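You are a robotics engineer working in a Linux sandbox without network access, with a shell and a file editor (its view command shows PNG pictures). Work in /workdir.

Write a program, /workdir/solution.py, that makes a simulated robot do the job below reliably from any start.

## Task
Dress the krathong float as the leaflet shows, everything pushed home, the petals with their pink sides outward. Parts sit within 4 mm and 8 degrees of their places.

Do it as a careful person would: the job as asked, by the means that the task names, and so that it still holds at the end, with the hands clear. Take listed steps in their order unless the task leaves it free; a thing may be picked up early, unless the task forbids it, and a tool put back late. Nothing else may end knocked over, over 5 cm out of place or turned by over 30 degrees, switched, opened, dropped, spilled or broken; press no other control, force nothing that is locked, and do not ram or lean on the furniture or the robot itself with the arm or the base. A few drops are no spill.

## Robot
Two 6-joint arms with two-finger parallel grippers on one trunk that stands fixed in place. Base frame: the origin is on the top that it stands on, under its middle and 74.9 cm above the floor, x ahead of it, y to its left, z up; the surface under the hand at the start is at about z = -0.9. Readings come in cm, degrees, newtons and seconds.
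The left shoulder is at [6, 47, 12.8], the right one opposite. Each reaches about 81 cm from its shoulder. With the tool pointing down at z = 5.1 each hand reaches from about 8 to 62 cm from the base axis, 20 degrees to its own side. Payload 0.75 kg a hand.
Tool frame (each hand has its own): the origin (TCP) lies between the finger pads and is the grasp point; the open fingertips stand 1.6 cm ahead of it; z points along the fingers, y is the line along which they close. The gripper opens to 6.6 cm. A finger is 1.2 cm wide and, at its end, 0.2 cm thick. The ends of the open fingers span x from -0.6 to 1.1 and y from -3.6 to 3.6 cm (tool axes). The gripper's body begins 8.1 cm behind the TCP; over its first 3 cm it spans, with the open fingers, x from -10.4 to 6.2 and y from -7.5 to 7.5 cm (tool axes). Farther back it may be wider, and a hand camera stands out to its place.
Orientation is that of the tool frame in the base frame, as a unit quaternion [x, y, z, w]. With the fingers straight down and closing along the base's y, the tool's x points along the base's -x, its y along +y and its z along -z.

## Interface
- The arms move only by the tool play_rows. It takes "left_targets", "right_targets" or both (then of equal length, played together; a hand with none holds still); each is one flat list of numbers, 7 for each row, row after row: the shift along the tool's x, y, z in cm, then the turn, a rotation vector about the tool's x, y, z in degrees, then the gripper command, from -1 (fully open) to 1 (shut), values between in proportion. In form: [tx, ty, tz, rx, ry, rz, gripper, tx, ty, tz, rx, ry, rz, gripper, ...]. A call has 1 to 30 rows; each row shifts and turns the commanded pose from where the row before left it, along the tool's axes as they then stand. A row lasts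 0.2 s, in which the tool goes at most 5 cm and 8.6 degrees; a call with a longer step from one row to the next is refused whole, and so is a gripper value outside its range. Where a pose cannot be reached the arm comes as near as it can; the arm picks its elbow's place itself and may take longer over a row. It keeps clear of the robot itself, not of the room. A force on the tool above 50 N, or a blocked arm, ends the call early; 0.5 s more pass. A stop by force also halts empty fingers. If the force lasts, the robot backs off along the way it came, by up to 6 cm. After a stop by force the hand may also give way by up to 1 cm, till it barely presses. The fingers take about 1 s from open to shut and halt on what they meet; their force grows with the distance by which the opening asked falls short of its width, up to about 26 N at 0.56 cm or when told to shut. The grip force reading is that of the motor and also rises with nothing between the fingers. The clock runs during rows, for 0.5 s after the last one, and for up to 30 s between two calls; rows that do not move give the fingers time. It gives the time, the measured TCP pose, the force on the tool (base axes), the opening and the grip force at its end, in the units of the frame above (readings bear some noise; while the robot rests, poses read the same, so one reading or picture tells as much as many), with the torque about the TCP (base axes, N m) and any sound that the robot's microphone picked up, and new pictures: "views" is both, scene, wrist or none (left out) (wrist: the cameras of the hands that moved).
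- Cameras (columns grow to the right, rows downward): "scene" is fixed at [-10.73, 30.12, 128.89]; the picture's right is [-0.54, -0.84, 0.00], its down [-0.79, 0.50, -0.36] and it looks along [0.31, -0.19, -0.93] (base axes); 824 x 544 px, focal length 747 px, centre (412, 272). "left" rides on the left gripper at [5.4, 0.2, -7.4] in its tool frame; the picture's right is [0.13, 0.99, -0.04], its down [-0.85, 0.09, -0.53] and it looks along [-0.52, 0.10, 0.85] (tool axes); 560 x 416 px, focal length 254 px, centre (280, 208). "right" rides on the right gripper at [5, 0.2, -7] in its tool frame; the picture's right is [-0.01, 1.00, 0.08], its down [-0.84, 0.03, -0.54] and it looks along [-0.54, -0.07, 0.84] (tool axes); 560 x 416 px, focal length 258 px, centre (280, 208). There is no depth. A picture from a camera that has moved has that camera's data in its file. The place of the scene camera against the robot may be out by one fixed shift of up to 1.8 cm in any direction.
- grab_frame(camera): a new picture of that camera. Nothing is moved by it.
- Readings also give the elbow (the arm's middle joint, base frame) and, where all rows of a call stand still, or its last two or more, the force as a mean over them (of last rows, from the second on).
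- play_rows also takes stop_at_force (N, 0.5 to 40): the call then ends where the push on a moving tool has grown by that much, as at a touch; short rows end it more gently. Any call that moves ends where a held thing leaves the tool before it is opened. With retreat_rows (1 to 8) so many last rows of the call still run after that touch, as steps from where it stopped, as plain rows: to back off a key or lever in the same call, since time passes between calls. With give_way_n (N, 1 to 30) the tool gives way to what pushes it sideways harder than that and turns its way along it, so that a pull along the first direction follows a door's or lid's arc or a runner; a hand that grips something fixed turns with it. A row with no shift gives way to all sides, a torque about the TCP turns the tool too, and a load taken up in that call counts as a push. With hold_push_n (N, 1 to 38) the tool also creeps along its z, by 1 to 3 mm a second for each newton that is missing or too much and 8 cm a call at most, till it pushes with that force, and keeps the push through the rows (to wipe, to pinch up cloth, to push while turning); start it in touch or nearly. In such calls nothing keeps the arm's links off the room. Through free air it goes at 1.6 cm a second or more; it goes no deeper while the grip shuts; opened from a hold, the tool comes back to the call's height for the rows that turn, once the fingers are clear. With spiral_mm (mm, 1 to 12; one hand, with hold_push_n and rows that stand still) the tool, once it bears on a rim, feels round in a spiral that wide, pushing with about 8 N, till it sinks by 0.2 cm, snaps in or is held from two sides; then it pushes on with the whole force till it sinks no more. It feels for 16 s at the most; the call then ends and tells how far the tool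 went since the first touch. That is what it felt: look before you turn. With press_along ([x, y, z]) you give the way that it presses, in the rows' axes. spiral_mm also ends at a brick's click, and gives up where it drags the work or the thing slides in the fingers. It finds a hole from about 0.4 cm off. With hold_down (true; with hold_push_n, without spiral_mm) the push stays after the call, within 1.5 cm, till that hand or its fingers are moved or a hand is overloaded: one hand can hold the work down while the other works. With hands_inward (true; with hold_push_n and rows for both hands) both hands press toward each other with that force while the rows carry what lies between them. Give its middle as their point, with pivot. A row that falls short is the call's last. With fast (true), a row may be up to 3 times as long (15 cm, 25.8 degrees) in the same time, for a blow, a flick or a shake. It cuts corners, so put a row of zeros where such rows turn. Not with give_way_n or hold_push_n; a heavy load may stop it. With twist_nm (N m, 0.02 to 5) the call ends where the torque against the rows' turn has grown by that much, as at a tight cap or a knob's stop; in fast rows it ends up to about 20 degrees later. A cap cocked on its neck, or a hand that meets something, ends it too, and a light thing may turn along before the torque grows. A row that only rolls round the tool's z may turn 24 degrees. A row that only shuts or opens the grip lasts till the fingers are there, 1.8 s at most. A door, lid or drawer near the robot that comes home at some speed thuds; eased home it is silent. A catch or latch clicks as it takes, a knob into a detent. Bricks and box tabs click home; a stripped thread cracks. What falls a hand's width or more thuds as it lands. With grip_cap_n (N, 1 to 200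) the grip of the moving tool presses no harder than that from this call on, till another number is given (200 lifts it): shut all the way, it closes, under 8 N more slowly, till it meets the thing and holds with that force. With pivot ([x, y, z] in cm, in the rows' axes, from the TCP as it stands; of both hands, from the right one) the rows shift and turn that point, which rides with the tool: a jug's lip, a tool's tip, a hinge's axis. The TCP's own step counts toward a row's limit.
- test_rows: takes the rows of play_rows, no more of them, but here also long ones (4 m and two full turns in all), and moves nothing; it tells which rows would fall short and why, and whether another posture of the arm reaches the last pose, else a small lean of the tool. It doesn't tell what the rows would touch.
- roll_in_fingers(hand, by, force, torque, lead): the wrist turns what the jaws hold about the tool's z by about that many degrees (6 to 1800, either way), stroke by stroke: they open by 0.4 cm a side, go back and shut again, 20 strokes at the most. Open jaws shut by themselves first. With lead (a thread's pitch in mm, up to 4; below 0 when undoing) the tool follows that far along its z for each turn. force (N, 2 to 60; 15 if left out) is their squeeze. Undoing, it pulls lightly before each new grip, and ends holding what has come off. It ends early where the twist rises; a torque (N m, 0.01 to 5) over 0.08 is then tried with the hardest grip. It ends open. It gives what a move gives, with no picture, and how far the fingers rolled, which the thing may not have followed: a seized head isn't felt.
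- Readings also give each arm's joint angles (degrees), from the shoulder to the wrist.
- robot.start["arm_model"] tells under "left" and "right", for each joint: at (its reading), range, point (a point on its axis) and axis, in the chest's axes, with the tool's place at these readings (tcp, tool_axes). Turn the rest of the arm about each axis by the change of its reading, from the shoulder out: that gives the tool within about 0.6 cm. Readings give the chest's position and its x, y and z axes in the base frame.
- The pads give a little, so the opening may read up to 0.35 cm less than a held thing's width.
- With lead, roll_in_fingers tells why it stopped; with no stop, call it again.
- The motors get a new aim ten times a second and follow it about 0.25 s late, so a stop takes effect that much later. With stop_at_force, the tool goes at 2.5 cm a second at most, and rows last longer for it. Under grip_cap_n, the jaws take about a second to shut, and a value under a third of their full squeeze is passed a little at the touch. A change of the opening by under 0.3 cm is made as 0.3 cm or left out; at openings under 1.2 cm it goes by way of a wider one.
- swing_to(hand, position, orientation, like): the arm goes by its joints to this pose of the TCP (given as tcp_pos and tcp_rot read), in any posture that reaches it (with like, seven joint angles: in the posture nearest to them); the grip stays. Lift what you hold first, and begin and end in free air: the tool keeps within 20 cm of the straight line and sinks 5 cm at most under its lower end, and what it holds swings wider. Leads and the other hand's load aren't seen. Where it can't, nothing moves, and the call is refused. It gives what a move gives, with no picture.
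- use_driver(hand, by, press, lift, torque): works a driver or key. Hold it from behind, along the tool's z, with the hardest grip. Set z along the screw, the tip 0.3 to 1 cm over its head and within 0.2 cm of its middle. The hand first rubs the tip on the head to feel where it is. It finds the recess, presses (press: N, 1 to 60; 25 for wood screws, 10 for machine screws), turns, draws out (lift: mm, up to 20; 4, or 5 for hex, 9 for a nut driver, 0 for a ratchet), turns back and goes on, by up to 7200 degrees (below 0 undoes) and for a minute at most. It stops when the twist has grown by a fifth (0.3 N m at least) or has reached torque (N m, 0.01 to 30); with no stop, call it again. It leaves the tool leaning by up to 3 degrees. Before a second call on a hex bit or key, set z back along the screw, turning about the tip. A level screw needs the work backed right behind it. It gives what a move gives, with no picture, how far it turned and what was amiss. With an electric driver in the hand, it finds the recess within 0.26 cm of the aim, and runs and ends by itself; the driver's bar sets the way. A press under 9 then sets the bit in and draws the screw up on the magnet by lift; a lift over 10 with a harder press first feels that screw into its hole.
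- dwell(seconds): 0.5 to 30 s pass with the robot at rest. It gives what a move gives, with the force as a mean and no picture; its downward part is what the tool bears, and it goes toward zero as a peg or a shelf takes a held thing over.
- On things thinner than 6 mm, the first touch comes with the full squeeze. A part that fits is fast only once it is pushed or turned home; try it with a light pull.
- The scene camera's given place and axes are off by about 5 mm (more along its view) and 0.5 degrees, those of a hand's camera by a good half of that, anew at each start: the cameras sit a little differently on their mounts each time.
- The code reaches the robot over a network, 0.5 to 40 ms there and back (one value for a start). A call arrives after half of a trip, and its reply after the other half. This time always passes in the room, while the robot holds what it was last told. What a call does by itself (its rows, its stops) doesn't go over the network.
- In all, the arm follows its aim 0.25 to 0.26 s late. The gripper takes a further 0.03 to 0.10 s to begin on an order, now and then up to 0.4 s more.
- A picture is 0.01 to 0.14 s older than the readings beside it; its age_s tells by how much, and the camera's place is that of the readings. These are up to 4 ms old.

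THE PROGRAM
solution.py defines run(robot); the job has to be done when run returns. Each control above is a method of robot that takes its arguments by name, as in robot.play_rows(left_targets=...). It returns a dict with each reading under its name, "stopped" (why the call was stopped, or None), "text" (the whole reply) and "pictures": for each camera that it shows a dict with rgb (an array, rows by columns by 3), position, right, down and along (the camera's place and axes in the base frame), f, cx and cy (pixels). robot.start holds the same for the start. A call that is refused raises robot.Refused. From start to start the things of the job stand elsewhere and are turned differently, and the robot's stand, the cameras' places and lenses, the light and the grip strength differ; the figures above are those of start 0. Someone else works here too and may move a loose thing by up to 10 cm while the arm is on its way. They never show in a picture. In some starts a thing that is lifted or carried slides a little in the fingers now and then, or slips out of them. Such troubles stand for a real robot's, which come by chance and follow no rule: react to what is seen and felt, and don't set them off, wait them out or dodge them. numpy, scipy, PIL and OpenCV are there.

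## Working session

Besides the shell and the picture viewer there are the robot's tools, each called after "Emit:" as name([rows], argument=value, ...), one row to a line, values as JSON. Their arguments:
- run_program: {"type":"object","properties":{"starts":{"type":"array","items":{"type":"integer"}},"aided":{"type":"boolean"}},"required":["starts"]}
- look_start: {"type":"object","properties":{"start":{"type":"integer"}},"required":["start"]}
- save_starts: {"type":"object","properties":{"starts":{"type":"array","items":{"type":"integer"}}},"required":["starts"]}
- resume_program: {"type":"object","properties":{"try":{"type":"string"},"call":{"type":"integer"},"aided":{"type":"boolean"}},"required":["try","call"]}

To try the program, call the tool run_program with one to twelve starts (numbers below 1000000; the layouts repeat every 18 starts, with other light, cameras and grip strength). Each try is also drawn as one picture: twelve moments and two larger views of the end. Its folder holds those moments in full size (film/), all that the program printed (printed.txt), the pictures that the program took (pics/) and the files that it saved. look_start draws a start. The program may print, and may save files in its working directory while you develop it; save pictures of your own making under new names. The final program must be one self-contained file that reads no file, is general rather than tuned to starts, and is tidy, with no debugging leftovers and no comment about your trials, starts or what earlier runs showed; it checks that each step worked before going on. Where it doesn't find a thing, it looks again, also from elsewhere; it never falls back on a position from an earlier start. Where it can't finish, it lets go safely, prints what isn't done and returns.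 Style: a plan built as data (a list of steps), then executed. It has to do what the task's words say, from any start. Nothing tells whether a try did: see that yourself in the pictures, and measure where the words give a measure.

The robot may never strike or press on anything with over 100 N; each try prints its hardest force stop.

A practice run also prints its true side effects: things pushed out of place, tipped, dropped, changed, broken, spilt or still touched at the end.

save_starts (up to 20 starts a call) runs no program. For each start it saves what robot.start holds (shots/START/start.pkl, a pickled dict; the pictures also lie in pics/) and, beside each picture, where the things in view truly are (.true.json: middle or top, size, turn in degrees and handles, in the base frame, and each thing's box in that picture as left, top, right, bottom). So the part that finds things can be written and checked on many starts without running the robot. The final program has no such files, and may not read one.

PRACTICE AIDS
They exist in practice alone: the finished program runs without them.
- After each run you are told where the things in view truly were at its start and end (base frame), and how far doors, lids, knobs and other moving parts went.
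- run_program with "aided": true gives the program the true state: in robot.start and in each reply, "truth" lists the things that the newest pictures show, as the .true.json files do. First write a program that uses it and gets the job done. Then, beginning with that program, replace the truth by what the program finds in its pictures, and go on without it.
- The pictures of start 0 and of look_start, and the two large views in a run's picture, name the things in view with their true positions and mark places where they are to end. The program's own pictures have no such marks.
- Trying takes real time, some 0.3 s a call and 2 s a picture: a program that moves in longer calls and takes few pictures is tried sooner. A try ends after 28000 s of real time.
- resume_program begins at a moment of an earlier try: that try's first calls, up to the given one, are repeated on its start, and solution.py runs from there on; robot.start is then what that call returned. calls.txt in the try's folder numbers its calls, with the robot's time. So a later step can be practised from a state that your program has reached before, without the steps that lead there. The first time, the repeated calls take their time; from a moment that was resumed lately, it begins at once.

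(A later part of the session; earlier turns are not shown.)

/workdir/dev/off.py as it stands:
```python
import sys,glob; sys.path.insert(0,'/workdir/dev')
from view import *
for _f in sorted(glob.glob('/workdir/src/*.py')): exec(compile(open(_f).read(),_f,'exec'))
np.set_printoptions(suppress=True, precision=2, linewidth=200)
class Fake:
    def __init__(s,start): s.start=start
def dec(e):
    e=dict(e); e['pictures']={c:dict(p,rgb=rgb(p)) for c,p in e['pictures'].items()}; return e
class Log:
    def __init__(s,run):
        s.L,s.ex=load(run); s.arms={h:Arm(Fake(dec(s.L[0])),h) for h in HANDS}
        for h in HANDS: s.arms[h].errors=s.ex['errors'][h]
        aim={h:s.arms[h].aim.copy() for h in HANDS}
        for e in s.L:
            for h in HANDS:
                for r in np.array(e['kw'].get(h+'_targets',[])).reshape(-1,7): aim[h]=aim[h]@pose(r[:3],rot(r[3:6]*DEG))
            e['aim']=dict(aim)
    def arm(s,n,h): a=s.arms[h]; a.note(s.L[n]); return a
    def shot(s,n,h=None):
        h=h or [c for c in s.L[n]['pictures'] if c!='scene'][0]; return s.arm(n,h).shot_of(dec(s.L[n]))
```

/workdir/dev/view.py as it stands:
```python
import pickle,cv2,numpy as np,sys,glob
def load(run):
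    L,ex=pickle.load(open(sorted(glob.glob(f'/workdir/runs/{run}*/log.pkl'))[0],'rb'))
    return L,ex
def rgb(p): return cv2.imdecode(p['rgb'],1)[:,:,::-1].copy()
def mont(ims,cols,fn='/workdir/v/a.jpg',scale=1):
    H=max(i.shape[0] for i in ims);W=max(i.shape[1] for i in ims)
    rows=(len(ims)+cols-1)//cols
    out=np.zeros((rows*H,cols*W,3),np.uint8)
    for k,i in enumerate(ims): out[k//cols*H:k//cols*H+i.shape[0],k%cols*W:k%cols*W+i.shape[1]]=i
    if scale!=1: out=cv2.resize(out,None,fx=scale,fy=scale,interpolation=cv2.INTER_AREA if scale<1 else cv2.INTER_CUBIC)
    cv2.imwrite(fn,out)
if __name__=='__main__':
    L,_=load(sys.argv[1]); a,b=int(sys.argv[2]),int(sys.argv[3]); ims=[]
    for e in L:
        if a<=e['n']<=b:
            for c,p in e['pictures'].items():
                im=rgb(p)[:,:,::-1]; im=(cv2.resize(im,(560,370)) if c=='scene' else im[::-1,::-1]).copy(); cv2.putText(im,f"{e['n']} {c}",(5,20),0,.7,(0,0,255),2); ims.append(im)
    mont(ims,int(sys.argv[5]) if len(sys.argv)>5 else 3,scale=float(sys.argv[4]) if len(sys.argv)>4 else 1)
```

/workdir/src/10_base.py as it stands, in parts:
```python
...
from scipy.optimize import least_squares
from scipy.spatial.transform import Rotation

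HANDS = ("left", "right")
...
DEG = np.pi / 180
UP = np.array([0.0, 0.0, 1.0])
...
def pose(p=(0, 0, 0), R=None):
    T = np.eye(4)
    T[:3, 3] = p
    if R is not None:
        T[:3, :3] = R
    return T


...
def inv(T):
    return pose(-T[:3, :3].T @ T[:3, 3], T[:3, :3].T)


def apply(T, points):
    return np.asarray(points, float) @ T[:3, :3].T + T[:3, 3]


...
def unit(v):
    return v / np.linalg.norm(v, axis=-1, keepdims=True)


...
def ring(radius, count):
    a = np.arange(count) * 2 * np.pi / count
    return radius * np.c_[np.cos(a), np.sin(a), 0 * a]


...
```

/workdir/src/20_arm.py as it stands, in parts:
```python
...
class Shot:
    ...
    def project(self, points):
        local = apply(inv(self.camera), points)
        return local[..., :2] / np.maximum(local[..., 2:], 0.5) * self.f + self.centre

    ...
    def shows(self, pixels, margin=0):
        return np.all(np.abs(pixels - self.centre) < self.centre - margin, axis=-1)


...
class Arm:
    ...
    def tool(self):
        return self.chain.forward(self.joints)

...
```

```bash
cd /workdir && cat dev/e7.py dev/e8.py dev/a16.py; ls runs; cat shots/0/pics/*scene*.true.json | head -c 2500
```

```text
def run(robot):
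    robot=Rec(robot); arms={}; top=s=None; marks=[]
    try:
        st=robot.start; k=layout(st)
        arms,top,s=setup(robot); R,L=arms['right'],arms['left']
        def rep(a,name,tag,p=None): print(tag,robot.n,'t',robot.last['time'],round(_time.time()-t0),'tool',a.tool[:3,3],'w',a.width,nearest(robot.last,name,a.tool[:3,3] if p is None else p) if robot.last.get('truth') else '')
        t0=_time.time()
        def job(a,name,c,hi,h,lean,grip,peg,depth,wide,side=-1):
            o=arms[OTHER[a.hand]]; hole=apply(top,HOLES[hi]*s); print('=====',name,hi)
            t=nearest(st,name,c); c=np.array([*t['centre'][:2],t['foot_top_z'][0]]); H=t['foot_top_z'][1]-c[2]
            if name=='petal': y0=(t['yaw']+90)*DEG; y1=yaw_of(top)+(hi-1)*45*DEG+np.pi; hd=side*90*DEG
            else: y0=a.chain.heading(c); y1=a.chain.heading(hole); hd=0
            Gp=pose([0,0,h*s],tool_axes(hd,lean*DEG)); G=flat_pose(*c,y0)@Gp
            a.fingers(wide); swing(a,raised(G,H-h+8)); a.go(raised(G,H-h+4)); a.look(); t=nearest(robot.last,name,c); c[:2]=t['centre'][:2]
            P0=flat_pose(*c,y0)
            if name=='petal': P0=P0@pose([.45,0,0])
            G=P0@Gp; a.go(raised(G,1),1); n=robot.n; print('before sink',a.miss(G,(0,0,0))); a.sink(G); print('sink',robot.n-n,a.miss(G,(0,0,0))); hold=inv(a.tool)@P0
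            a.fingers(0,grip); a.draw(hold[:3,3],2.2); a.go(raised(G,13)); a.look(); rep(a,name,'up')
            S=top[:3,3]+[-13,0,3]; hs=a.chain.heading(S)-hd
            swing(a,flat_pose(*S+UP*6,hs)@inv(hold)); a.go(flat_pose(*S,hs)@inv(hold))
            swing(o,view_pose(o,S+UP*3,o.chain.heading(S),35*DEG,0,23,(0,-.25)))
            for dy in (0,30,60,-30,-60):
                try: swing(a,flat_pose(*S,hs+dy*DEG)@inv(hold)); a.look(); o.look(); marks.append((name,a.hand,robot.n))
                except (Trouble,AssertionError) as e: print(dy,e)
            park(o); swing(a,flat_pose(*S+UP*3,hs)@inv(hold))
            P=flat_pose(*hole,y1); swing(a,raised(P,5)@inv(hold)); a.go(raised(P,1.5)@inv(hold),1)
            swing(o,view_pose(o,hole+UP*1,o.chain.heading(hole),40*DEG,0,23,(0,-.25)))
            def gauge(hold):
                V=[]
                for sh in (a.look(),o.look()):
                    px,ho=match_holes(sh,top[2,3],s,.3,yaw_of(top)); d=sh.on_level(px,top[2,3])-apply(top,HOLES[ho]*s)
                    if len(ho)>1: sh.camera[:2,3]-=np.median(d,0)[:2]
                    if sh.arm is a: d0=np.median(d,0) if len(ho)>1 else np.zeros(3); T=pose(-d0)@a.tool
                    w=peg[0] if name!='petal' else abs(unit(np.cross(UP,sh.eye-hole))@P[:3,:2])@[.3,1.1]
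                    tip,up,sc,im=find_peg(sh,T@hold,w,*peg[1:]); V.append((sh,T,tip,up))
                h2,f=fit_hold(hold,V); print('  hold',robot.n,(inv(hold)@h2)[:3,3],rotvec((inv(hold)@h2)[:3,:3])/DEG,f[6:],d0); return h2,d0
            offs=[(0,0)]+[(r*x,r*y) for r in (.08,.16,.24,.32) for x,y in((1,0),(-1,0),(0,1),(0,-1))]; dead=set()
            for off in offs+[(0,0)]:
                if tuple(np.sign(off)) in dead: continue
                hold,d0=gauge(hold); tip=hold[:3,3]
                Q=pose(d0)@P@pose([*off,0])@inv(hold); n=robot.n; a.sink(raised(Q,.3),tip); n=robot.n-n
                where=lambda: apply(inv(pose(d0)@P),apply(a.tool,tip))
                w0=where(); left=a.press(raised(Q,-.5),tip,.3,.2,.03); print('TRIAL',off,'sink calls',n,w0,'->',where(),'IN' if left<.15 else 'MISS',flush=True)
                if left>=.15 and any(off): dead.add(tuple(np.sign(off)))
                a.draw(tip,1.3)
            hold,d0=gauge(hold); tip=hold[:3,3]; Q=pose(d0)@P@inv(hold); a.sink(raised(Q,.3),tip); a.press(raised(Q,-.5),tip,.3,.2,.03)
            print('left',a.press(raised(Q,-2.5),tip,.6,.4,.08)); a.look(); o.look(); rep(a,name,'pressed')
            a.fingers(wide); a.look(); o.look(); rep(a,name,'loose'); a.fingers(0,grip); print('left',a.press(raised(Q,-3.5),tip,2,.4,.08)); a.look(); o.look(); rep(a,name,'hard')
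            a.fingers(wide); a.go(raised(a.tool,H-h+4),1); a.look(); o.look(); rep(a,name,'released',hole); print(hole); park(o); park(a)
        M=[np.array(t['centre']) for t in things(st,'marigold')]; Pt=[np.array(t['centre']) for t in things(st,'petal')]
        if k in(0,5): job(L,'petal',np.array([15,15,5]),5,5,35,25,(0,1.2,0),2.4,3)
        if k in(1,6): job(R,'incense',np.array([45,-17,8]),14,12,25,20,(.25,2,0),2.6,2.5)
        if k==2: job(R,'candle',np.array([40,-25,5]),0,8,30,20,(1.15,2,0),2.6,3)
        if k==3: job(R,'marigold',np.array([20,-15,5]),11,3.8,25,15,(.35,1.2,.4),2.6,5)
        if k==4:
            S=np.array([24,-12,6.])
            for w in (6.6,1.0):
              R.fingers(w)
              swing(L,view_pose(L,S+UP*6,L.chain.heading(S),35*DEG,0,30,(0,-.25)))
              for roll in range(-150,151,30)[::1 if w>2 else -1]:
                try: swing(R,pose(S+UP*5,tool_axes(R.chain.heading(S),15*DEG,roll*DEG))); L.look(); marks.append(('grip',w,robot.n))
                except Trouble as e: print(e)
    finally:
        robot.save(errors={h:a.errors for h,a in arms.items()},top=top,s=s,marks=marks)
        print(' '*2000)

def run(robot):
    robot=Rec(robot); arms={}; top=s=None; marks=[]
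    try:
        st=robot.start; k=layout(st)
        arms,top,s=setup(robot); R,L=arms['right'],arms['left']
        M=np.array([t['centre'] for t in things(st,'marigold')]); Pt=np.array([t['centre'] for t in things(st,'petal')])
        for a,sg in((L,1),(R,-1)):
            c=np.array([34,29*sg,4.])
            for hd,lean,roll,d in((0,30,0,34),(-sg*35,25,0,34),(-sg*70,25,0,32),(sg*40,25,0,32),(0,5,90*sg,34)):
                try: swing(a,view_pose(a,c,hd*DEG,lean*DEG,roll*DEG,d,(0,-.38))); a.look(); marks.append(('survey',a.hand,robot.n))
                except (Trouble,AssertionError) as e: print('no',hd)
            c=Pt[np.linalg.norm(Pt-[25,22,5],axis=1).argmin()] if a is L else M[np.linalg.norm(M-[25,-22,5],axis=1).argmin()]
            for hd in range(-150,151,30 if k%4==0 else 100):
                try: swing(a,view_pose(a,c+UP,a.chain.heading(c)+hd*DEG,35*DEG,0,21 if a is L else 31,(0,-.38))); a.look(); marks.append(('orbit',a.hand,robot.n)); a.go(raised(a.tool,8))
                except (Trouble,AssertionError) as e: print('no',hd)
            park(a)
        rng=np.random.default_rng(k); a=R if k%2 else L
        for i in range(48):
            v=i%4; h=[5,12][i//4%2]; c=top[:3,3]+[*rng.uniform(-4,4,2),1]; hold=inv(pose([0,0,h],tool_axes(0,30*DEG))); tip=hold[:3,3]
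            Q=flat_pose(*c,a.chain.heading(c)+rng.uniform(-.6,.6))@inv(hold)
            try: q=a.chain.inverse(raised(Q,5)); a.follow([q]+a.line(raised(Q,1.5),q))
            except Exception as e: print(e); continue
            if v==3: a.aim_q=a.aim_q.copy(); a.aim_q[[0,2]]=(a.q-a.sag)[[0,2]]
            def err():
                T,J=a.chain.jacobian(a.joints,tip); m=a.miss(Q,tip); way=J[:3,1]/J[2,1] if v!=2 else UP
                return J,(m-way*m[2])[:2],-m[2]
            def step(J,e,dz):
                d=np.zeros(6)
                if v==2: d=np.linalg.lstsq(np.vstack([J[:3],6*J[3:],np.eye(6)]),np.r_[e,dz,np.zeros(9)],rcond=None)[0]
                else:
                    cost=np.array([1000,1,1000,2,2,.3] if v!=1 else [1,1,1000,1000,2,1000])
                    K=J[:2]-np.outer(J[:2,1]/J[2,1],J[2]); cost[1]=1000
                    d=np.linalg.lstsq(np.vstack([K,3*J[5:],np.diag(cost)]),np.r_[e,np.zeros(7)],rcond=None)[0]
                    if dz: d[1]=max(0,(dz-J[2]@d)/J[2,1])
                a.play([a.aim_q+d])
            e0=err()[1]
            for n in range(15):
                J,e,z=err()
                if z<.45 and np.hypot(*e)<.04+.002*n: break
                step(J,.8*e,-min(.6,z-.3) if z>.45 else 0)
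            J,e,z=err(); step(J,e*0,-.6); J,e1,z1=err(); step(J,e*0,-.4); _,e2,z2=err()
            print('DROP',v,h,n,*np.round([np.hypot(*e0),np.hypot(*e),np.hypot(*e1),np.hypot(*e2),z,z-z1,z1-z2,gap(a.tool,Q)[1]/DEG],3))
    finally:
        robot.save(errors={h:a.errors for h,a in arms.items()},top=top,s=s,marks=marks)
        print('\n'*30)
exec(open('/workdir/dev/off.py').read())
import sys
g=Log(sys.argv[1]); ims=[];own=[]
for name,h,n in g.ex['marks']:
    sh=g.shot(n); p=sh.project(g.arm(n,h).tool[:3,3]-UP*float(sys.argv[2])).astype(int)
    im=cv2.getRectSubPix(sh.rgb,(100,170),tuple(map(float,p)))[::-1,::-1,::-1]; ims.append(cv2.resize(im,None,fx=3.2,fy=3.2,interpolation=cv2.INTER_CUBIC))
n=g.ex['marks'][0][2]
a=np.hstack(ims); b=np.hstack([g.shot(n-1).rgb[::-1,::-1,::-1],g.shot(n).rgb[::-1,::-1,::-1]]); b=cv2.resize(b,(a.shape[1],a.shape[1]*416//1120),interpolation=cv2.INTER_CUBIC)
cv2.imwrite('v/a.jpg',np.vstack([a,b]))
002_start1
004_start0
005_start0
005_start14
006_start0
007_start0
008_start0
009_start0
009_start14
010_start0
011_start0
011_start1
011_start2
011_start3
011_start4
011_start5
011_start6
012_start108
012_start115
012_start116
012_start117
012_start118
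012_start119
012_start121
012_start123
{"time_s": 0.0, "things": [{"name": "banana trunk float", "centre": [35.9, 0.9, 1.1], "size": [19.9, 19.9, 4.0], "yaw": -88.0, "tilt": 0, "foot_top_z": [-0.9, 3.1], "box": [357, 197, 468, 304]}, {"name": "marigold", "centre": [26.1, -19.3, 2.4], "size": [3.5, 3.5, 5.3], "yaw": -30.0, "tilt": 0, "foot_top_z": [-0.3, 5.0], "box": [523, 222, 543, 241]}, {"name": "marigold", "centre": [26.8, -26.7, 2.4], "size": [3.5, 3.5, 5.3], "yaw": -40.0, "tilt": 0, "foot_top_z": [-0.3, 5.0], "box": [553, 200, 573, 219]}, {"name": "marigold", "centre": [27.4, -34.2, 2.4], "size": [3.5, 3.5, 5.3], "yaw": 15.0, "tilt": 0, "foot_top_z": [-0.3, 5.0], "box": [583, 178, 602, 197]}, {"name": "marigold", "centre": [33.4, -22.2, 2.4], "size": [3.5, 3.5, 5.3], "yaw": -160.0, "tilt": 0, "foot_top_z": [-0.3, 5.0], "box": [513, 185, 532, 204]}, {"name": "marigold", "centre": [34.1, -30.1, 2.4], "size": [3.5, 3.5, 5.3], "yaw": -44.0, "tilt": 0, "foot_top_z": [-0.3, 5.0], "box": [544, 163, 564, 182]}, {"name": "folded leaf petal", "centre": [18.6, 32.6, 4.8], "size": [5.6, 1.9, 10.0], "yaw": -80.0, "tilt": 0, "foot_top_z": [-0.3, 9.8], "box": [293, 402, 319, 425]}, {"name": "folded leaf petal", "centre": [20.6, 21.8, 4.8], "size": [5.6, 1.9, 10.0], "yaw": -80.0, "tilt": 0, "foot_top_z": [-0.3, 9.8], "box": [343, 358, 368, 381]}, {"name": "folded leaf petal", "centre": [26.1, 33.9, 4.8], "size": [5.6, 1.9, 10.0], "yaw": -80.0, "tilt": 0, "foot_top_z": [-0.3, 9.8], "box": [281, 369, 291, 385]}, {"name": "folded leaf petal", "centre": [28.0, 23.1, 4.8], "size": [5.6, 1.9, 10.0], "yaw": -80.0, "tilt": 0, "foot_top_z": [-0.3, 9.8], "box": [314, 327, 339, 350]}, {"name": "folded leaf petal", "centre": [33.5, 35.3, 4.8], "size": [5.6, 1.9, 10.0], "yaw": -80.0, "tilt": 0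, "foot_top_z": [-0.3, 9.8], "box": [237, 341, 254, 361]}, {"name": "folded leaf petal", "centre": [35.5, 24.5, 4.8], "size": [5.6, 1.9, 10.0], "yaw": -80.0, "tilt": 0, "foot_top_z": [-0.3, 9.8], "box": [302, 300, 311, 317]}, {"name": "folded leaf petal", "centre": [41.0, 36.6, 4.8], "size": [5.6, 1.9, 10.0], "yaw": -80.0, "tilt": 0, "foot_top_z": [-0.3, 9.8], "box": [210, 307, 237, 330]}, {"name": "folded leaf petal", "centre": [42.9, 25.8, 4.8], "size": [5.6, 1.9, 10.0], "yaw": -80.0, "tilt": 0, "foot_top_z": [-0.3, 9.8], "box": [260, 268, 279, 291]}, {"name": "yellow candle", "centre": [41.2, -25.5, 4.9], "size": [1.2, 1.2, 10.7], "yaw": -156.0, "tilt": 0, "foot_top_z": [-0.4, 10.3], "box": [508, 138, 520, 164]}, {"name": "inc
```

View /workdir/start0/pics/000_scene.png

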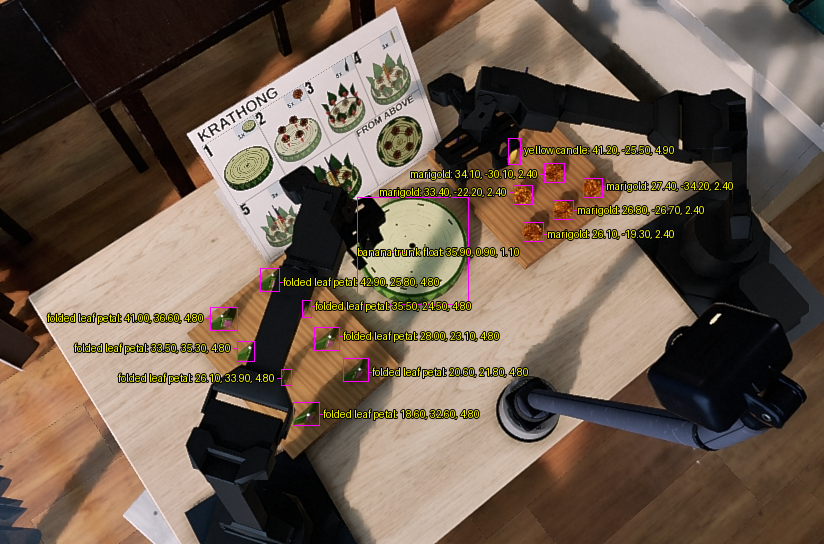

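```bash
cd /workdir && cat > dev/b1.py <<'E'
exec(open('/workdir/dev/off.py').read())
import sys
g=Log(sys.argv[1]); ims=[]
for name,h,n in g.ex['marks']:
    if name==sys.argv[2] and (len(sys.argv)<4 or h==sys.argv[3]):
        im=g.shot(n,h).rgb[::-1,::-1,::-1].copy(); cv2.putText(im,str(n),(5,20),0,.7,(0,0,255),2); ims.append(im)
mont(ims,3,scale=.85)
E
python dev/b1.py 012_start108 survey
```

```text
(no output)
```

View /workdir/v/a.jpg

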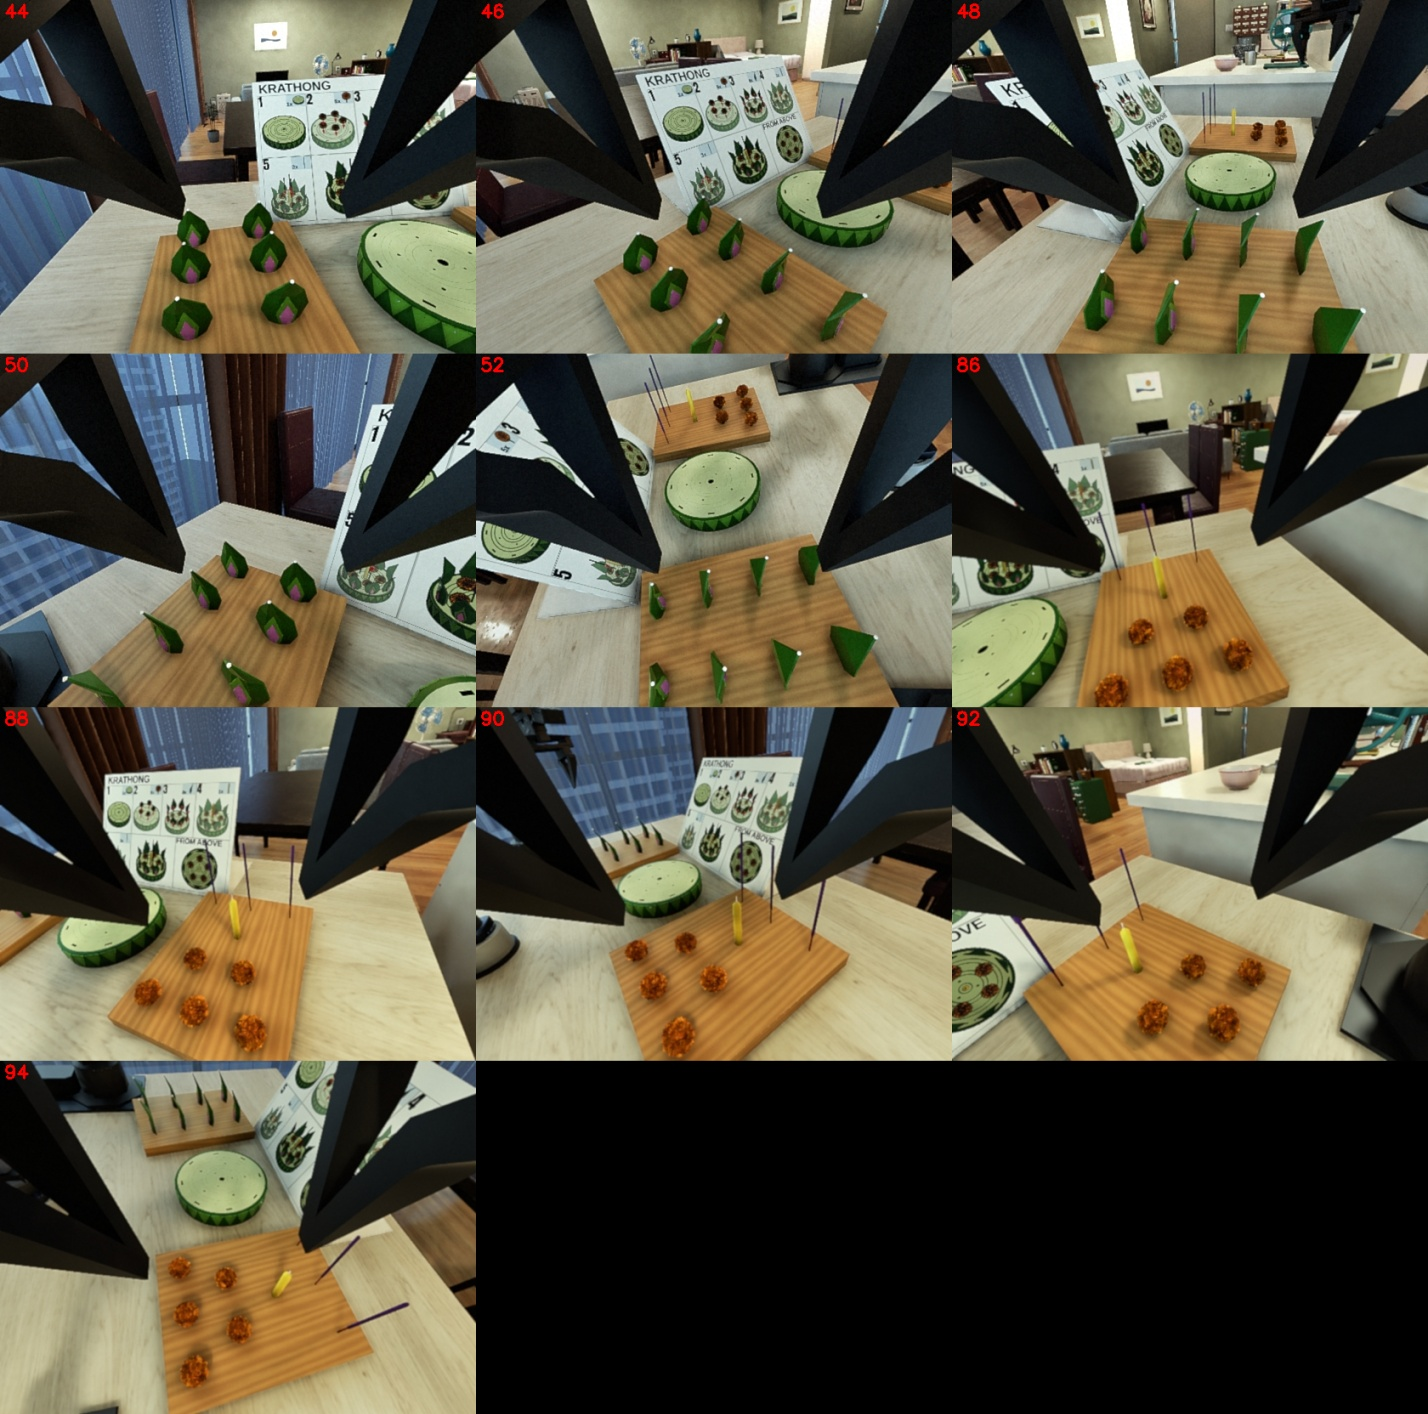

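```bash
cd /workdir && cat > dev/b2.py <<'E'
exec(open('/workdir/dev/off.py').read())
import sys
g=Log(sys.argv[1]); ims=[]
st=g.L[0]; Pt=np.array([t['centre'] for t in st['truth'] if 'petal' in t['name']]); c=Pt[np.linalg.norm(Pt-[25,22,5],axis=1).argmin()]
for name,h,n in g.ex['marks']:
    if name=='orbit' and h=='left':
        sh=g.shot(n,h); p=sh.project(c+UP); im=cv2.getRectSubPix(sh.rgb,(120,130),tuple(map(float,p)))[::-1,::-1,::-1]; im=cv2.resize(im,None,fx=3,fy=3,interpolation=cv2.INTER_CUBIC); cv2.putText(im,str(n),(5,20),0,.7,(0,0,255),2); ims.append(im)
mont(ims,4)
E
python dev/b2.py 012_start108; python dev/a16.py 011_start0 0; cp v/a.jpg v/b.jpg; python dev/b2.py 012_start108
```

```text
(no output)
```

View /workdir/v/a.jpg

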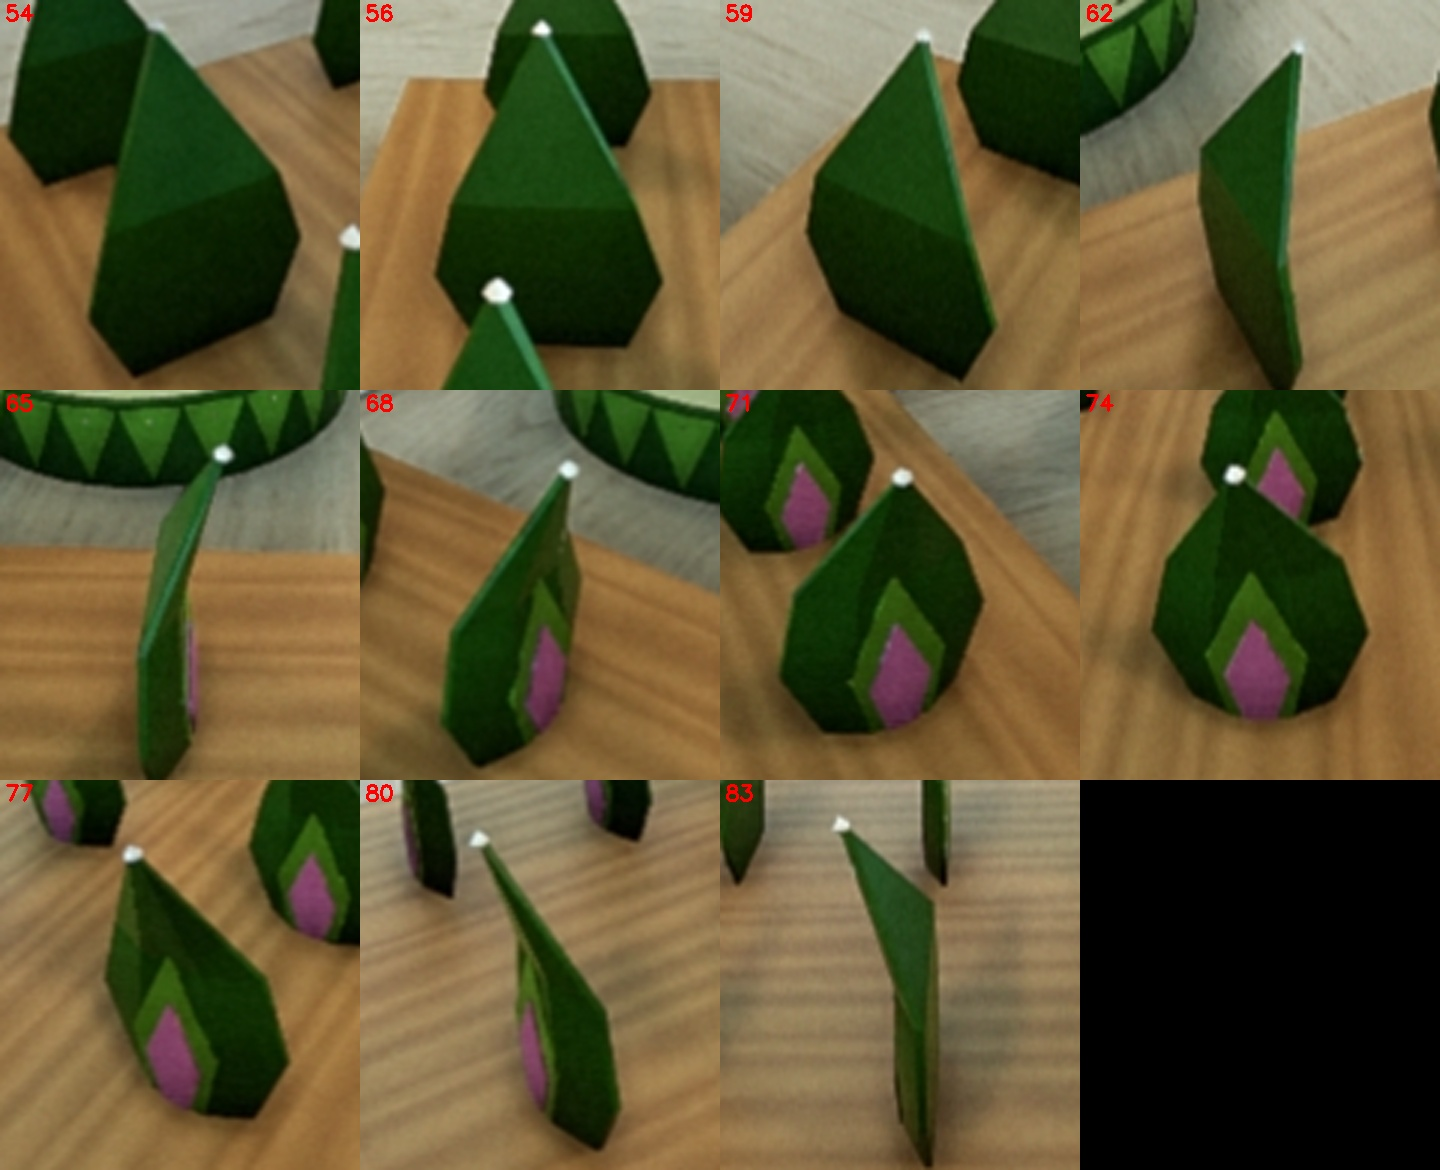

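View /workdir/v/b.jpg

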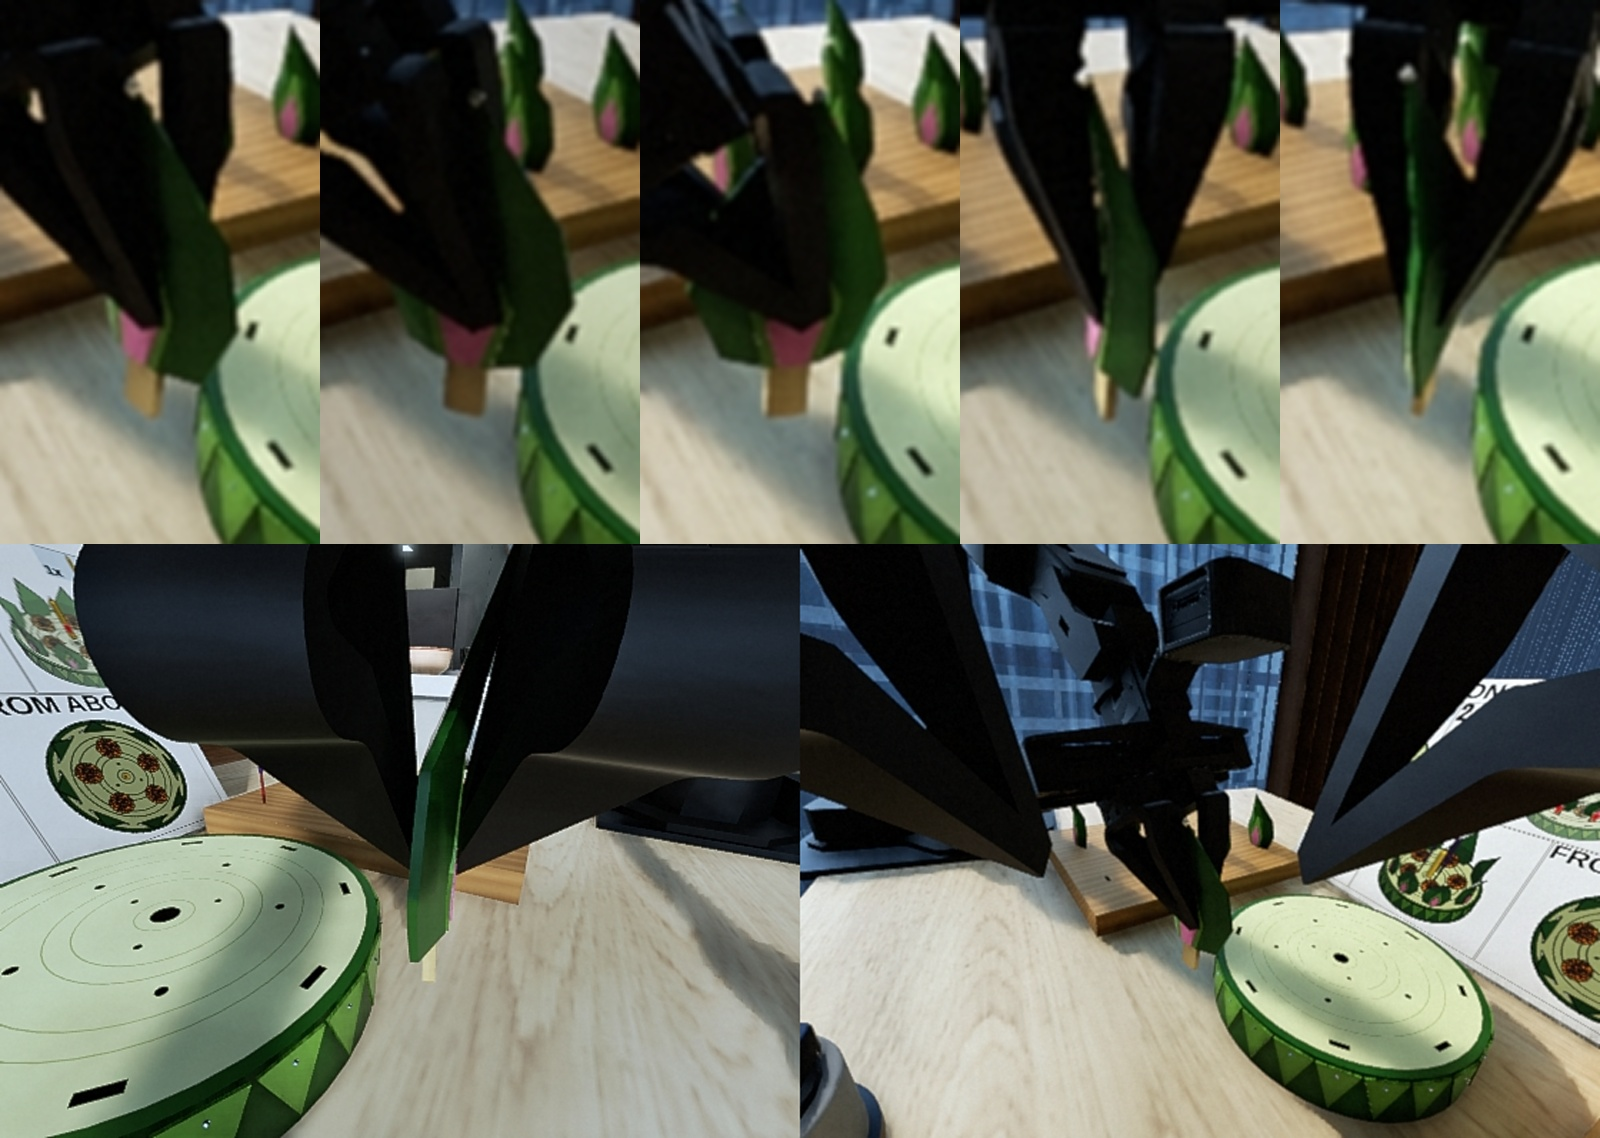

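```bash
cd /workdir && cat > dev/b3.py <<'E'
exec(open('/workdir/dev/off.py').read())
ims=[]
W={'petal':(-1,1.3,-.3),'mar':(1,-1,0),'candle':(-1,2,-1),'inc':(1,-2,1)}
for st in (115,116,117,118,119,121):
    g=Log(f'012_start{st}')
    n=[n for name,h,n in g.ex['marks'] if name=='survey' and h=='right'][1]
    im=g.shot(n,'right').rgb[::-1,::-1][130:,90:450]; L=np.log(cv2.GaussianBlur(im.astype(np.float32),(0,0),.8)+12)
    ims.append(im[:,:,::-1])
    for k in ('mar','candle','inc'):
        f=L@np.array(W[k],np.float32); f=f-np.median(f); ims.append(np.repeat(np.clip(110+f*140,0,255).astype(np.uint8)[...,None],3,2))
mont(ims,4,scale=.85)
E
python dev/b3.py
```

```text
(no output)
```

View /workdir/v/a.jpg

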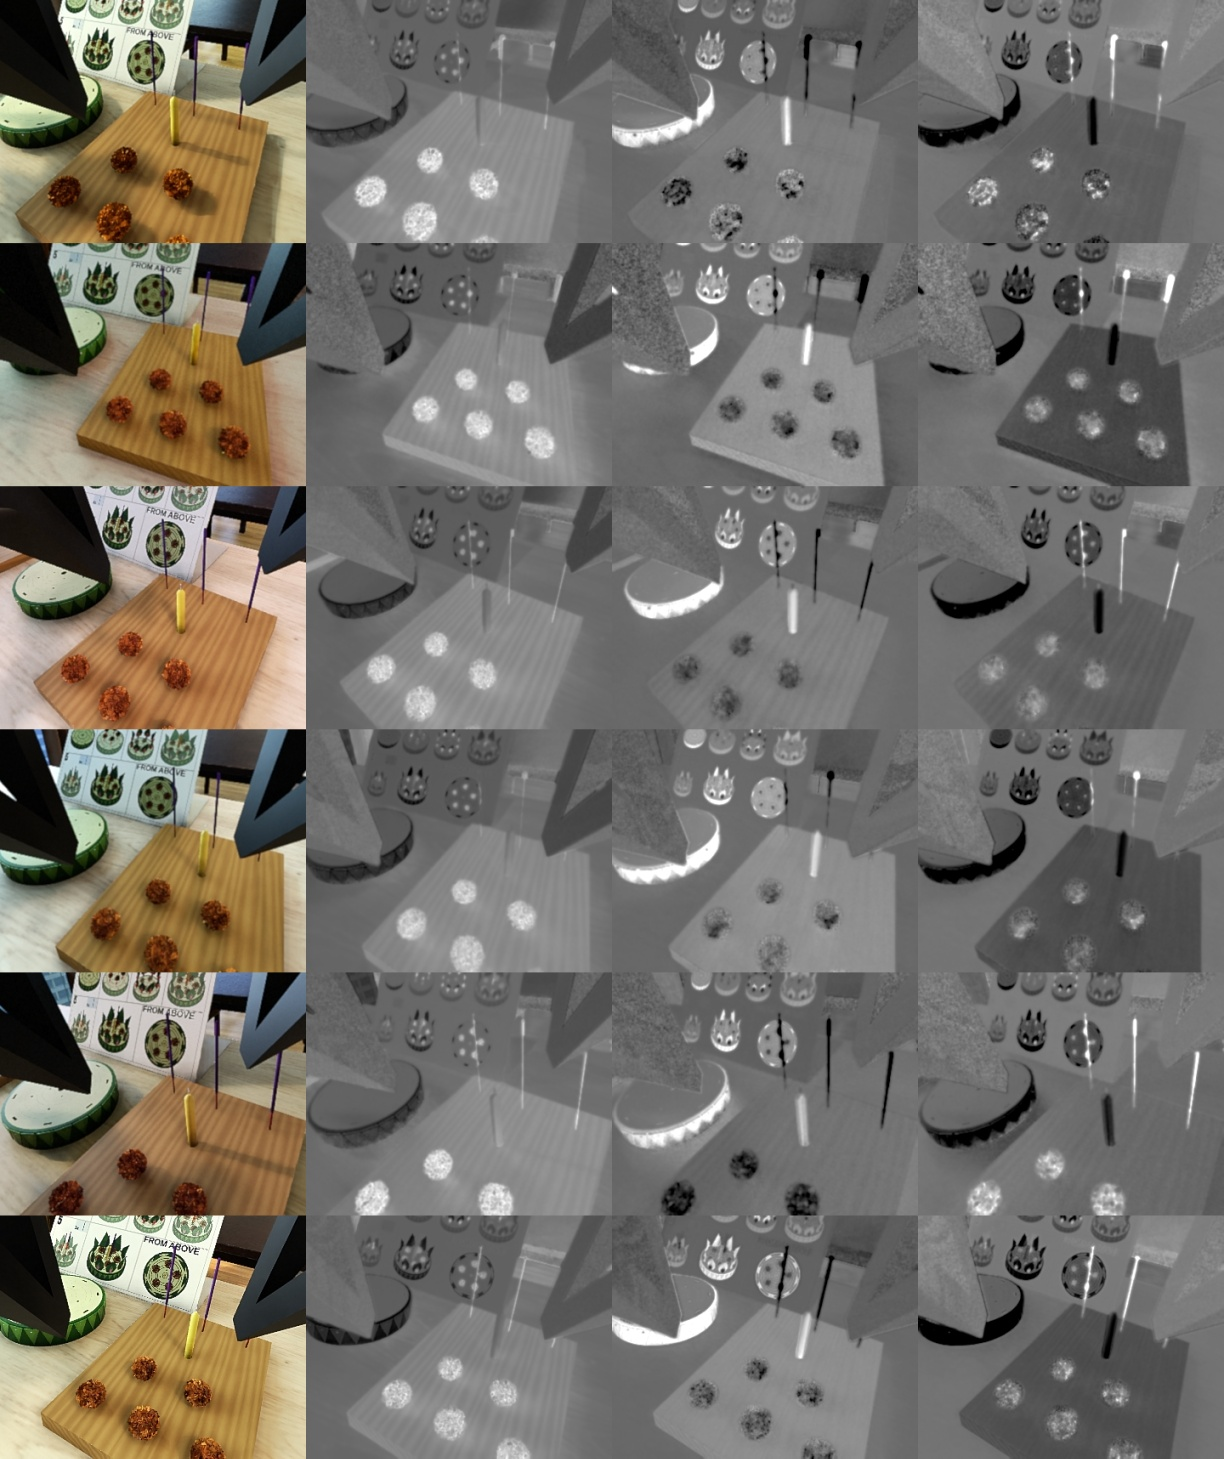

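```bash
cd /workdir && cat > dev/b4.py <<'E'
exec(open('/workdir/dev/off.py').read())
for st in (108,115,116,117,118,119,121):
    g=Log(f'012_start{st}'); out={}
    for name,h,n in g.ex['marks']:
        sh=g.shot(n,h); L=np.log(cv2.GaussianBlur(sh.rgb.astype(np.float32),(0,0),.8)+12)
        def add(k,p):
            px=sh.project(np.array(p))
            if sh.shows(px,3) and px[1]<150: out.setdefault(k,[]).append(L[int(round(px[1])),int(round(px[0]))])
        for t in g.L[n]['truth']:
            c=np.array(t['centre']); k=t['name'].split()[-1]
            if k=='float': add(k+h[0],c+[0,7 if h=='left' else -7,2])
            elif k=='marigold': add(k,c+UP*1.2); add('rack',c+[-3.5,0,-.7])
            elif k=='petal':
                add(k,c+UP*2); o=np.array([np.cos((t['yaw']-90)*DEG),np.sin((t['yaw']-90)*DEG),0])
                if unit(sh.eye-c)@o>.4: add('pink',c-UP*1.7)
            else: add(k,c+UP*1.5)
    print(st,' '.join(f"{k}({m[0]-m[1]:.2f},{m[2]-m[1]:.2f},{m[1]:.1f})" for k,v in sorted(out.items()) for m in [np.median(v,0)]))
ims=[]
for run,dz,H in (('011_start3',1.5,70),('011_start2',3,140),('011_start1',6,140)):
    g=Log(run); row=[]
    for name,h,n in g.ex['marks'][:3:2]:
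        sh=g.shot(n); p=sh.project(g.arm(n,h).tool[:3,3]-UP*dz); row.append(cv2.resize(cv2.getRectSubPix(sh.rgb,(H*4//10,H),tuple(map(float,p)))[::-1,::-1,::-1],(200,500),interpolation=cv2.INTER_CUBIC))
    row=row[1:]
    sh=g.shot(n-1); p=sh.project(g.arm(n,h).tool[:3,3]-UP*dz*.6); row.append(cv2.resize(cv2.getRectSubPix(sh.rgb,(120,200),tuple(map(float,p)))[::-1,::-1,::-1],(300,500),interpolation=cv2.INTER_CUBIC)); ims+=row
cv2.imwrite('v/a.jpg',np.hstack(ims))
E
python dev/b4.py
```

```text
108 candle(0.18,-1.33,5.3) floatl(-0.11,-0.30,5.2) floatr(-0.06,-0.35,5.4) marigold(0.79,-1.35,4.0) petal(-0.71,-1.22,4.3) pink(0.59,0.35,4.3) rack(0.32,-0.67,4.9) stick(-0.02,-0.34,5.0)
115 candle(0.22,-1.34,4.8) floatl(0.04,-0.15,5.5) floatr(-0.02,-0.27,5.4) marigold(0.78,-0.90,3.8) petal(-0.48,-0.81,4.4) pink(0.57,0.31,4.6) rack(0.26,-0.56,4.8)
116 candle(0.23,-1.64,5.0) floatl(-0.09,-0.08,5.3) floatr(-0.08,-0.22,5.4) marigold(0.79,-0.71,3.8) petal(-0.62,-0.74,4.2) pink(0.47,0.21,3.9) rack(0.25,-0.67,4.9) stick(0.73,1.01,2.8)
117 candle(0.14,-0.88,5.2) floatl(-0.11,-0.10,5.3) floatr(0.01,-0.15,5.3) marigold(0.78,-0.60,3.9) petal(-0.41,-0.70,4.6) pink(0.35,0.13,4.4) rack(0.36,-0.34,4.7) stick(0.01,0.04,5.2)
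118 candle(0.21,-1.05,4.8) floatl(-0.07,-0.30,5.2) floatr(-0.00,-0.17,4.1) marigold(0.67,-0.83,3.9) petal(-0.88,-0.93,4.5) pink(0.60,0.08,3.8) rack(0.19,-0.55,4.8)
119 candle(0.30,-0.93,4.8) floatl(-0.09,-0.26,5.1) floatr(-0.02,-0.15,5.3) marigold(0.84,-0.43,3.6) petal(-0.52,-1.06,4.0) pink(0.53,0.05,4.0) rack(0.26,-0.39,4.6)
121 candle(0.09,-1.07,5.2) floatl(-0.05,-0.21,5.5) floatr(-0.04,-0.25,5.5) marigold(0.62,-0.72,4.3) petal(-0.66,-1.17,4.6) pink(0.63,0.34,4.5) rack(0.23,-0.57,5.0) stick(0.66,0.83,3.6)
```

View /workdir/v/a.jpg

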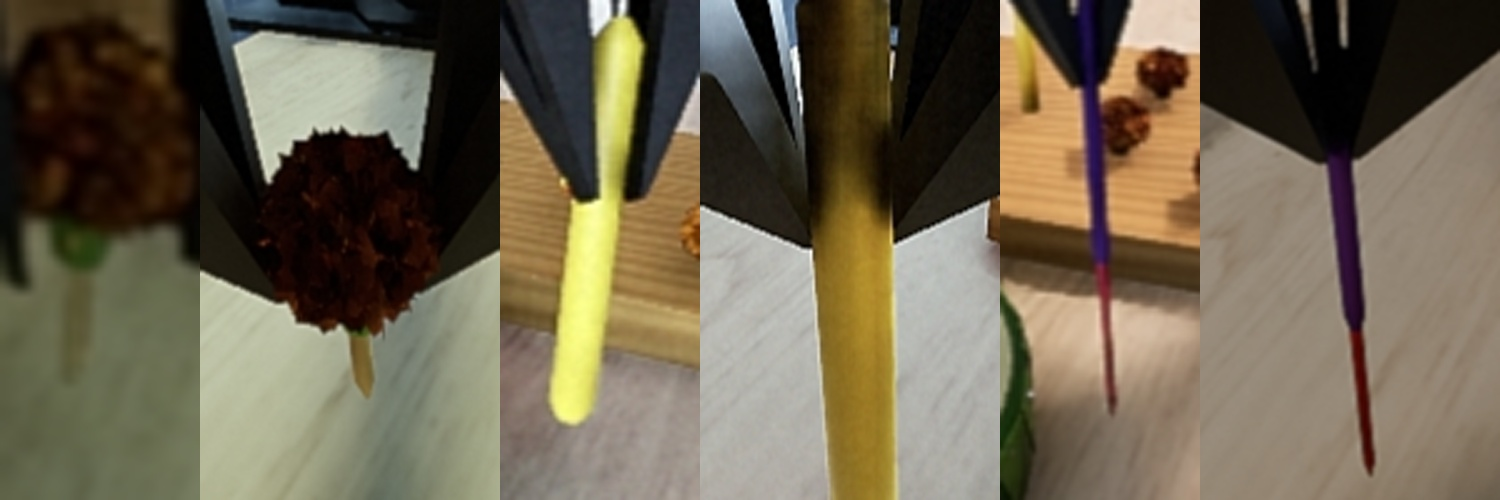

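```bash
cd /workdir && mkdir -p old && cp -r src old/src1 && rm src/50_peg.py && cat > src/15_shapes.py <<'E'

# ---------------------------------------------------------------- shapes

# Each colour as the logs of red and of blue over green, overdrawn so that paler views still lean to it.
TINTS = {"green": (-1.3, -1.3), "orange": (1.5, -1.0), "yellow": (0.15, -2.0), "pink": (1.0, 0.6),
         "purple": (0.9, 1.3), "red": (1.5, 0.1), "tan": (0.4, -0.9)}


class Solid:
    """A convex piece of one colour."""

    def __init__(self, corners, tint=None):
        self.corners, self.tint = np.asarray(corners, float), tint
        hull = ConvexHull(self.corners)
        self.faces = hull.equations
        self.planes = np.unique(self.faces.round(5), axis=0)
        self.sides = np.c_[np.repeat(np.arange(len(self.faces)), 3), hull.neighbors.ravel()]
        self.edges = self.corners[hull.simplices[:, [1, 2, 2, 0, 0, 1]].reshape(-1, 2)]
        self.middle = self.corners.mean(0)
        self.radius = np.linalg.norm(self.corners - self.middle, axis=1).max()

    def hit(self, eye, points):
        """Where the ray from the eye through each point enters the piece: 1 at the point, inf for nowhere."""
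        rate = (points - eye) @ self.planes[:, :3].T + 1e-9
        t = -(self.planes[:, :3] @ eye + self.planes[:, 3]) / rate
        enter, leave = np.where(rate < 0, t, -np.inf).max(1), np.where(rate > 0, t, np.inf).min(1)
        return np.where((enter < leave) & (leave > 0), enter, np.inf)

    def outline(self, eye, spacing):
        """Points of the outline, so many radians apart, their outward normals and the piece's width there."""
        front = self.faces[:, :3] @ eye + self.faces[:, 3] > 0
        a, b = self.edges[front[self.sides[:, 0]] & ~front[self.sides[:, 1]]].transpose(1, 0, 2)
        ends = np.r_[0, np.cumsum(np.linalg.norm(unit(a - eye) - unit(b - eye), axis=1))]
        at = np.interp(np.arange(spacing / 2, ends[-1], spacing), ends, np.arange(len(ends)))
        a, b = a[at.astype(int)], b[at.astype(int)]
        points = a + (at % 1)[:, None] * (b - a)
        normals = unit(np.cross(b - a, points - eye))
        normals *= np.sign(np.sum(normals * (points - self.middle), axis=1))[:, None]
        steps = np.array([0.1, 0.2, 0.3, 0.45, 0.7, 1.0])
        inside = points[:, None] - normals[:, None] * steps[:, None]
        covered = np.isfinite(self.hit(eye, inside.reshape(-1, 3))).reshape(-1, len(steps))
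        return points, normals, (covered * steps).max(1, initial=0) + 0.05

    def skin(self, spacing):
        """Points along the edges."""
        a, b = self.edges.transpose(1, 0, 2)
        t = np.linspace(0, 1, int(4 * self.radius / spacing) + 2)[:, None, None]
        points = np.vstack([self.corners, (a + t * (b - a)).reshape(-1, 3)])
        return points[np.unique((points / spacing).round(), axis=0, return_index=True)[1]]


def turned(tint, *rings, count=12):
    """A round piece from (height, radius) pairs."""
    return Solid(np.vstack([ring(radius, count) + UP * height for height, radius in rings]), tint)


def mirrored(tint, *corners):
    """A piece from the corners on its +y side."""
    return Solid([(x, side * y, z) for x, y, z in corners for side in (1, -1)], tint)


# A finger in the tool frame, its pad on y = 0.
FINGER = np.array([(x, y, z) for z, xs, ys in [(1.7, (-0.35, 0.85), (0, 0.35)), (-4.5, (-2.3, 2.5), (0.45, 2.7)),
                                                 (-7.0, (-2.5, 2.7), (0.45, 2.7))] for x in xs for y in ys])
FINGERS = {side: Solid(FINGER * [1, side, 1]) for side in (1, -1)}
E
sed -i 's/^from scipy.spatial.transform/from scipy.spatial import ConvexHull\nfrom scipy.spatial.transform/' src/10_base.py
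cat > dev/b5.py <<'E'
exec(open('/workdir/dev/off.py').read())
ims=[]
for run,k in (('011_start0',0),('011_start1',0),('011_start3',0)):
    g=Log(run); name,h,n=g.ex['marks'][k]
    for m in (n-1,n):
        sh=g.shot(m); im=np.clip(255*(sh.rgb/255.)**.6,0,255).astype(np.uint8)[:,:,::-1].copy()
        for hh in HANDS:
            a=g.arm(m,hh)
            for side,f in FINGERS.items():
                T=a.tool@pose([0,side*a.width/2,0]); p,_,_=f.outline(apply(inv(T),sh.eye),.02)
                for x,y in sh.project(apply(T,p)): cv2.circle(im,(int(x),int(y)),1,(0,0,255),-1)
        ims.append(im[::-1,::-1])
mont(ims,3,scale=.9)
E
python dev/b5.py
```

```text
(no output)
```

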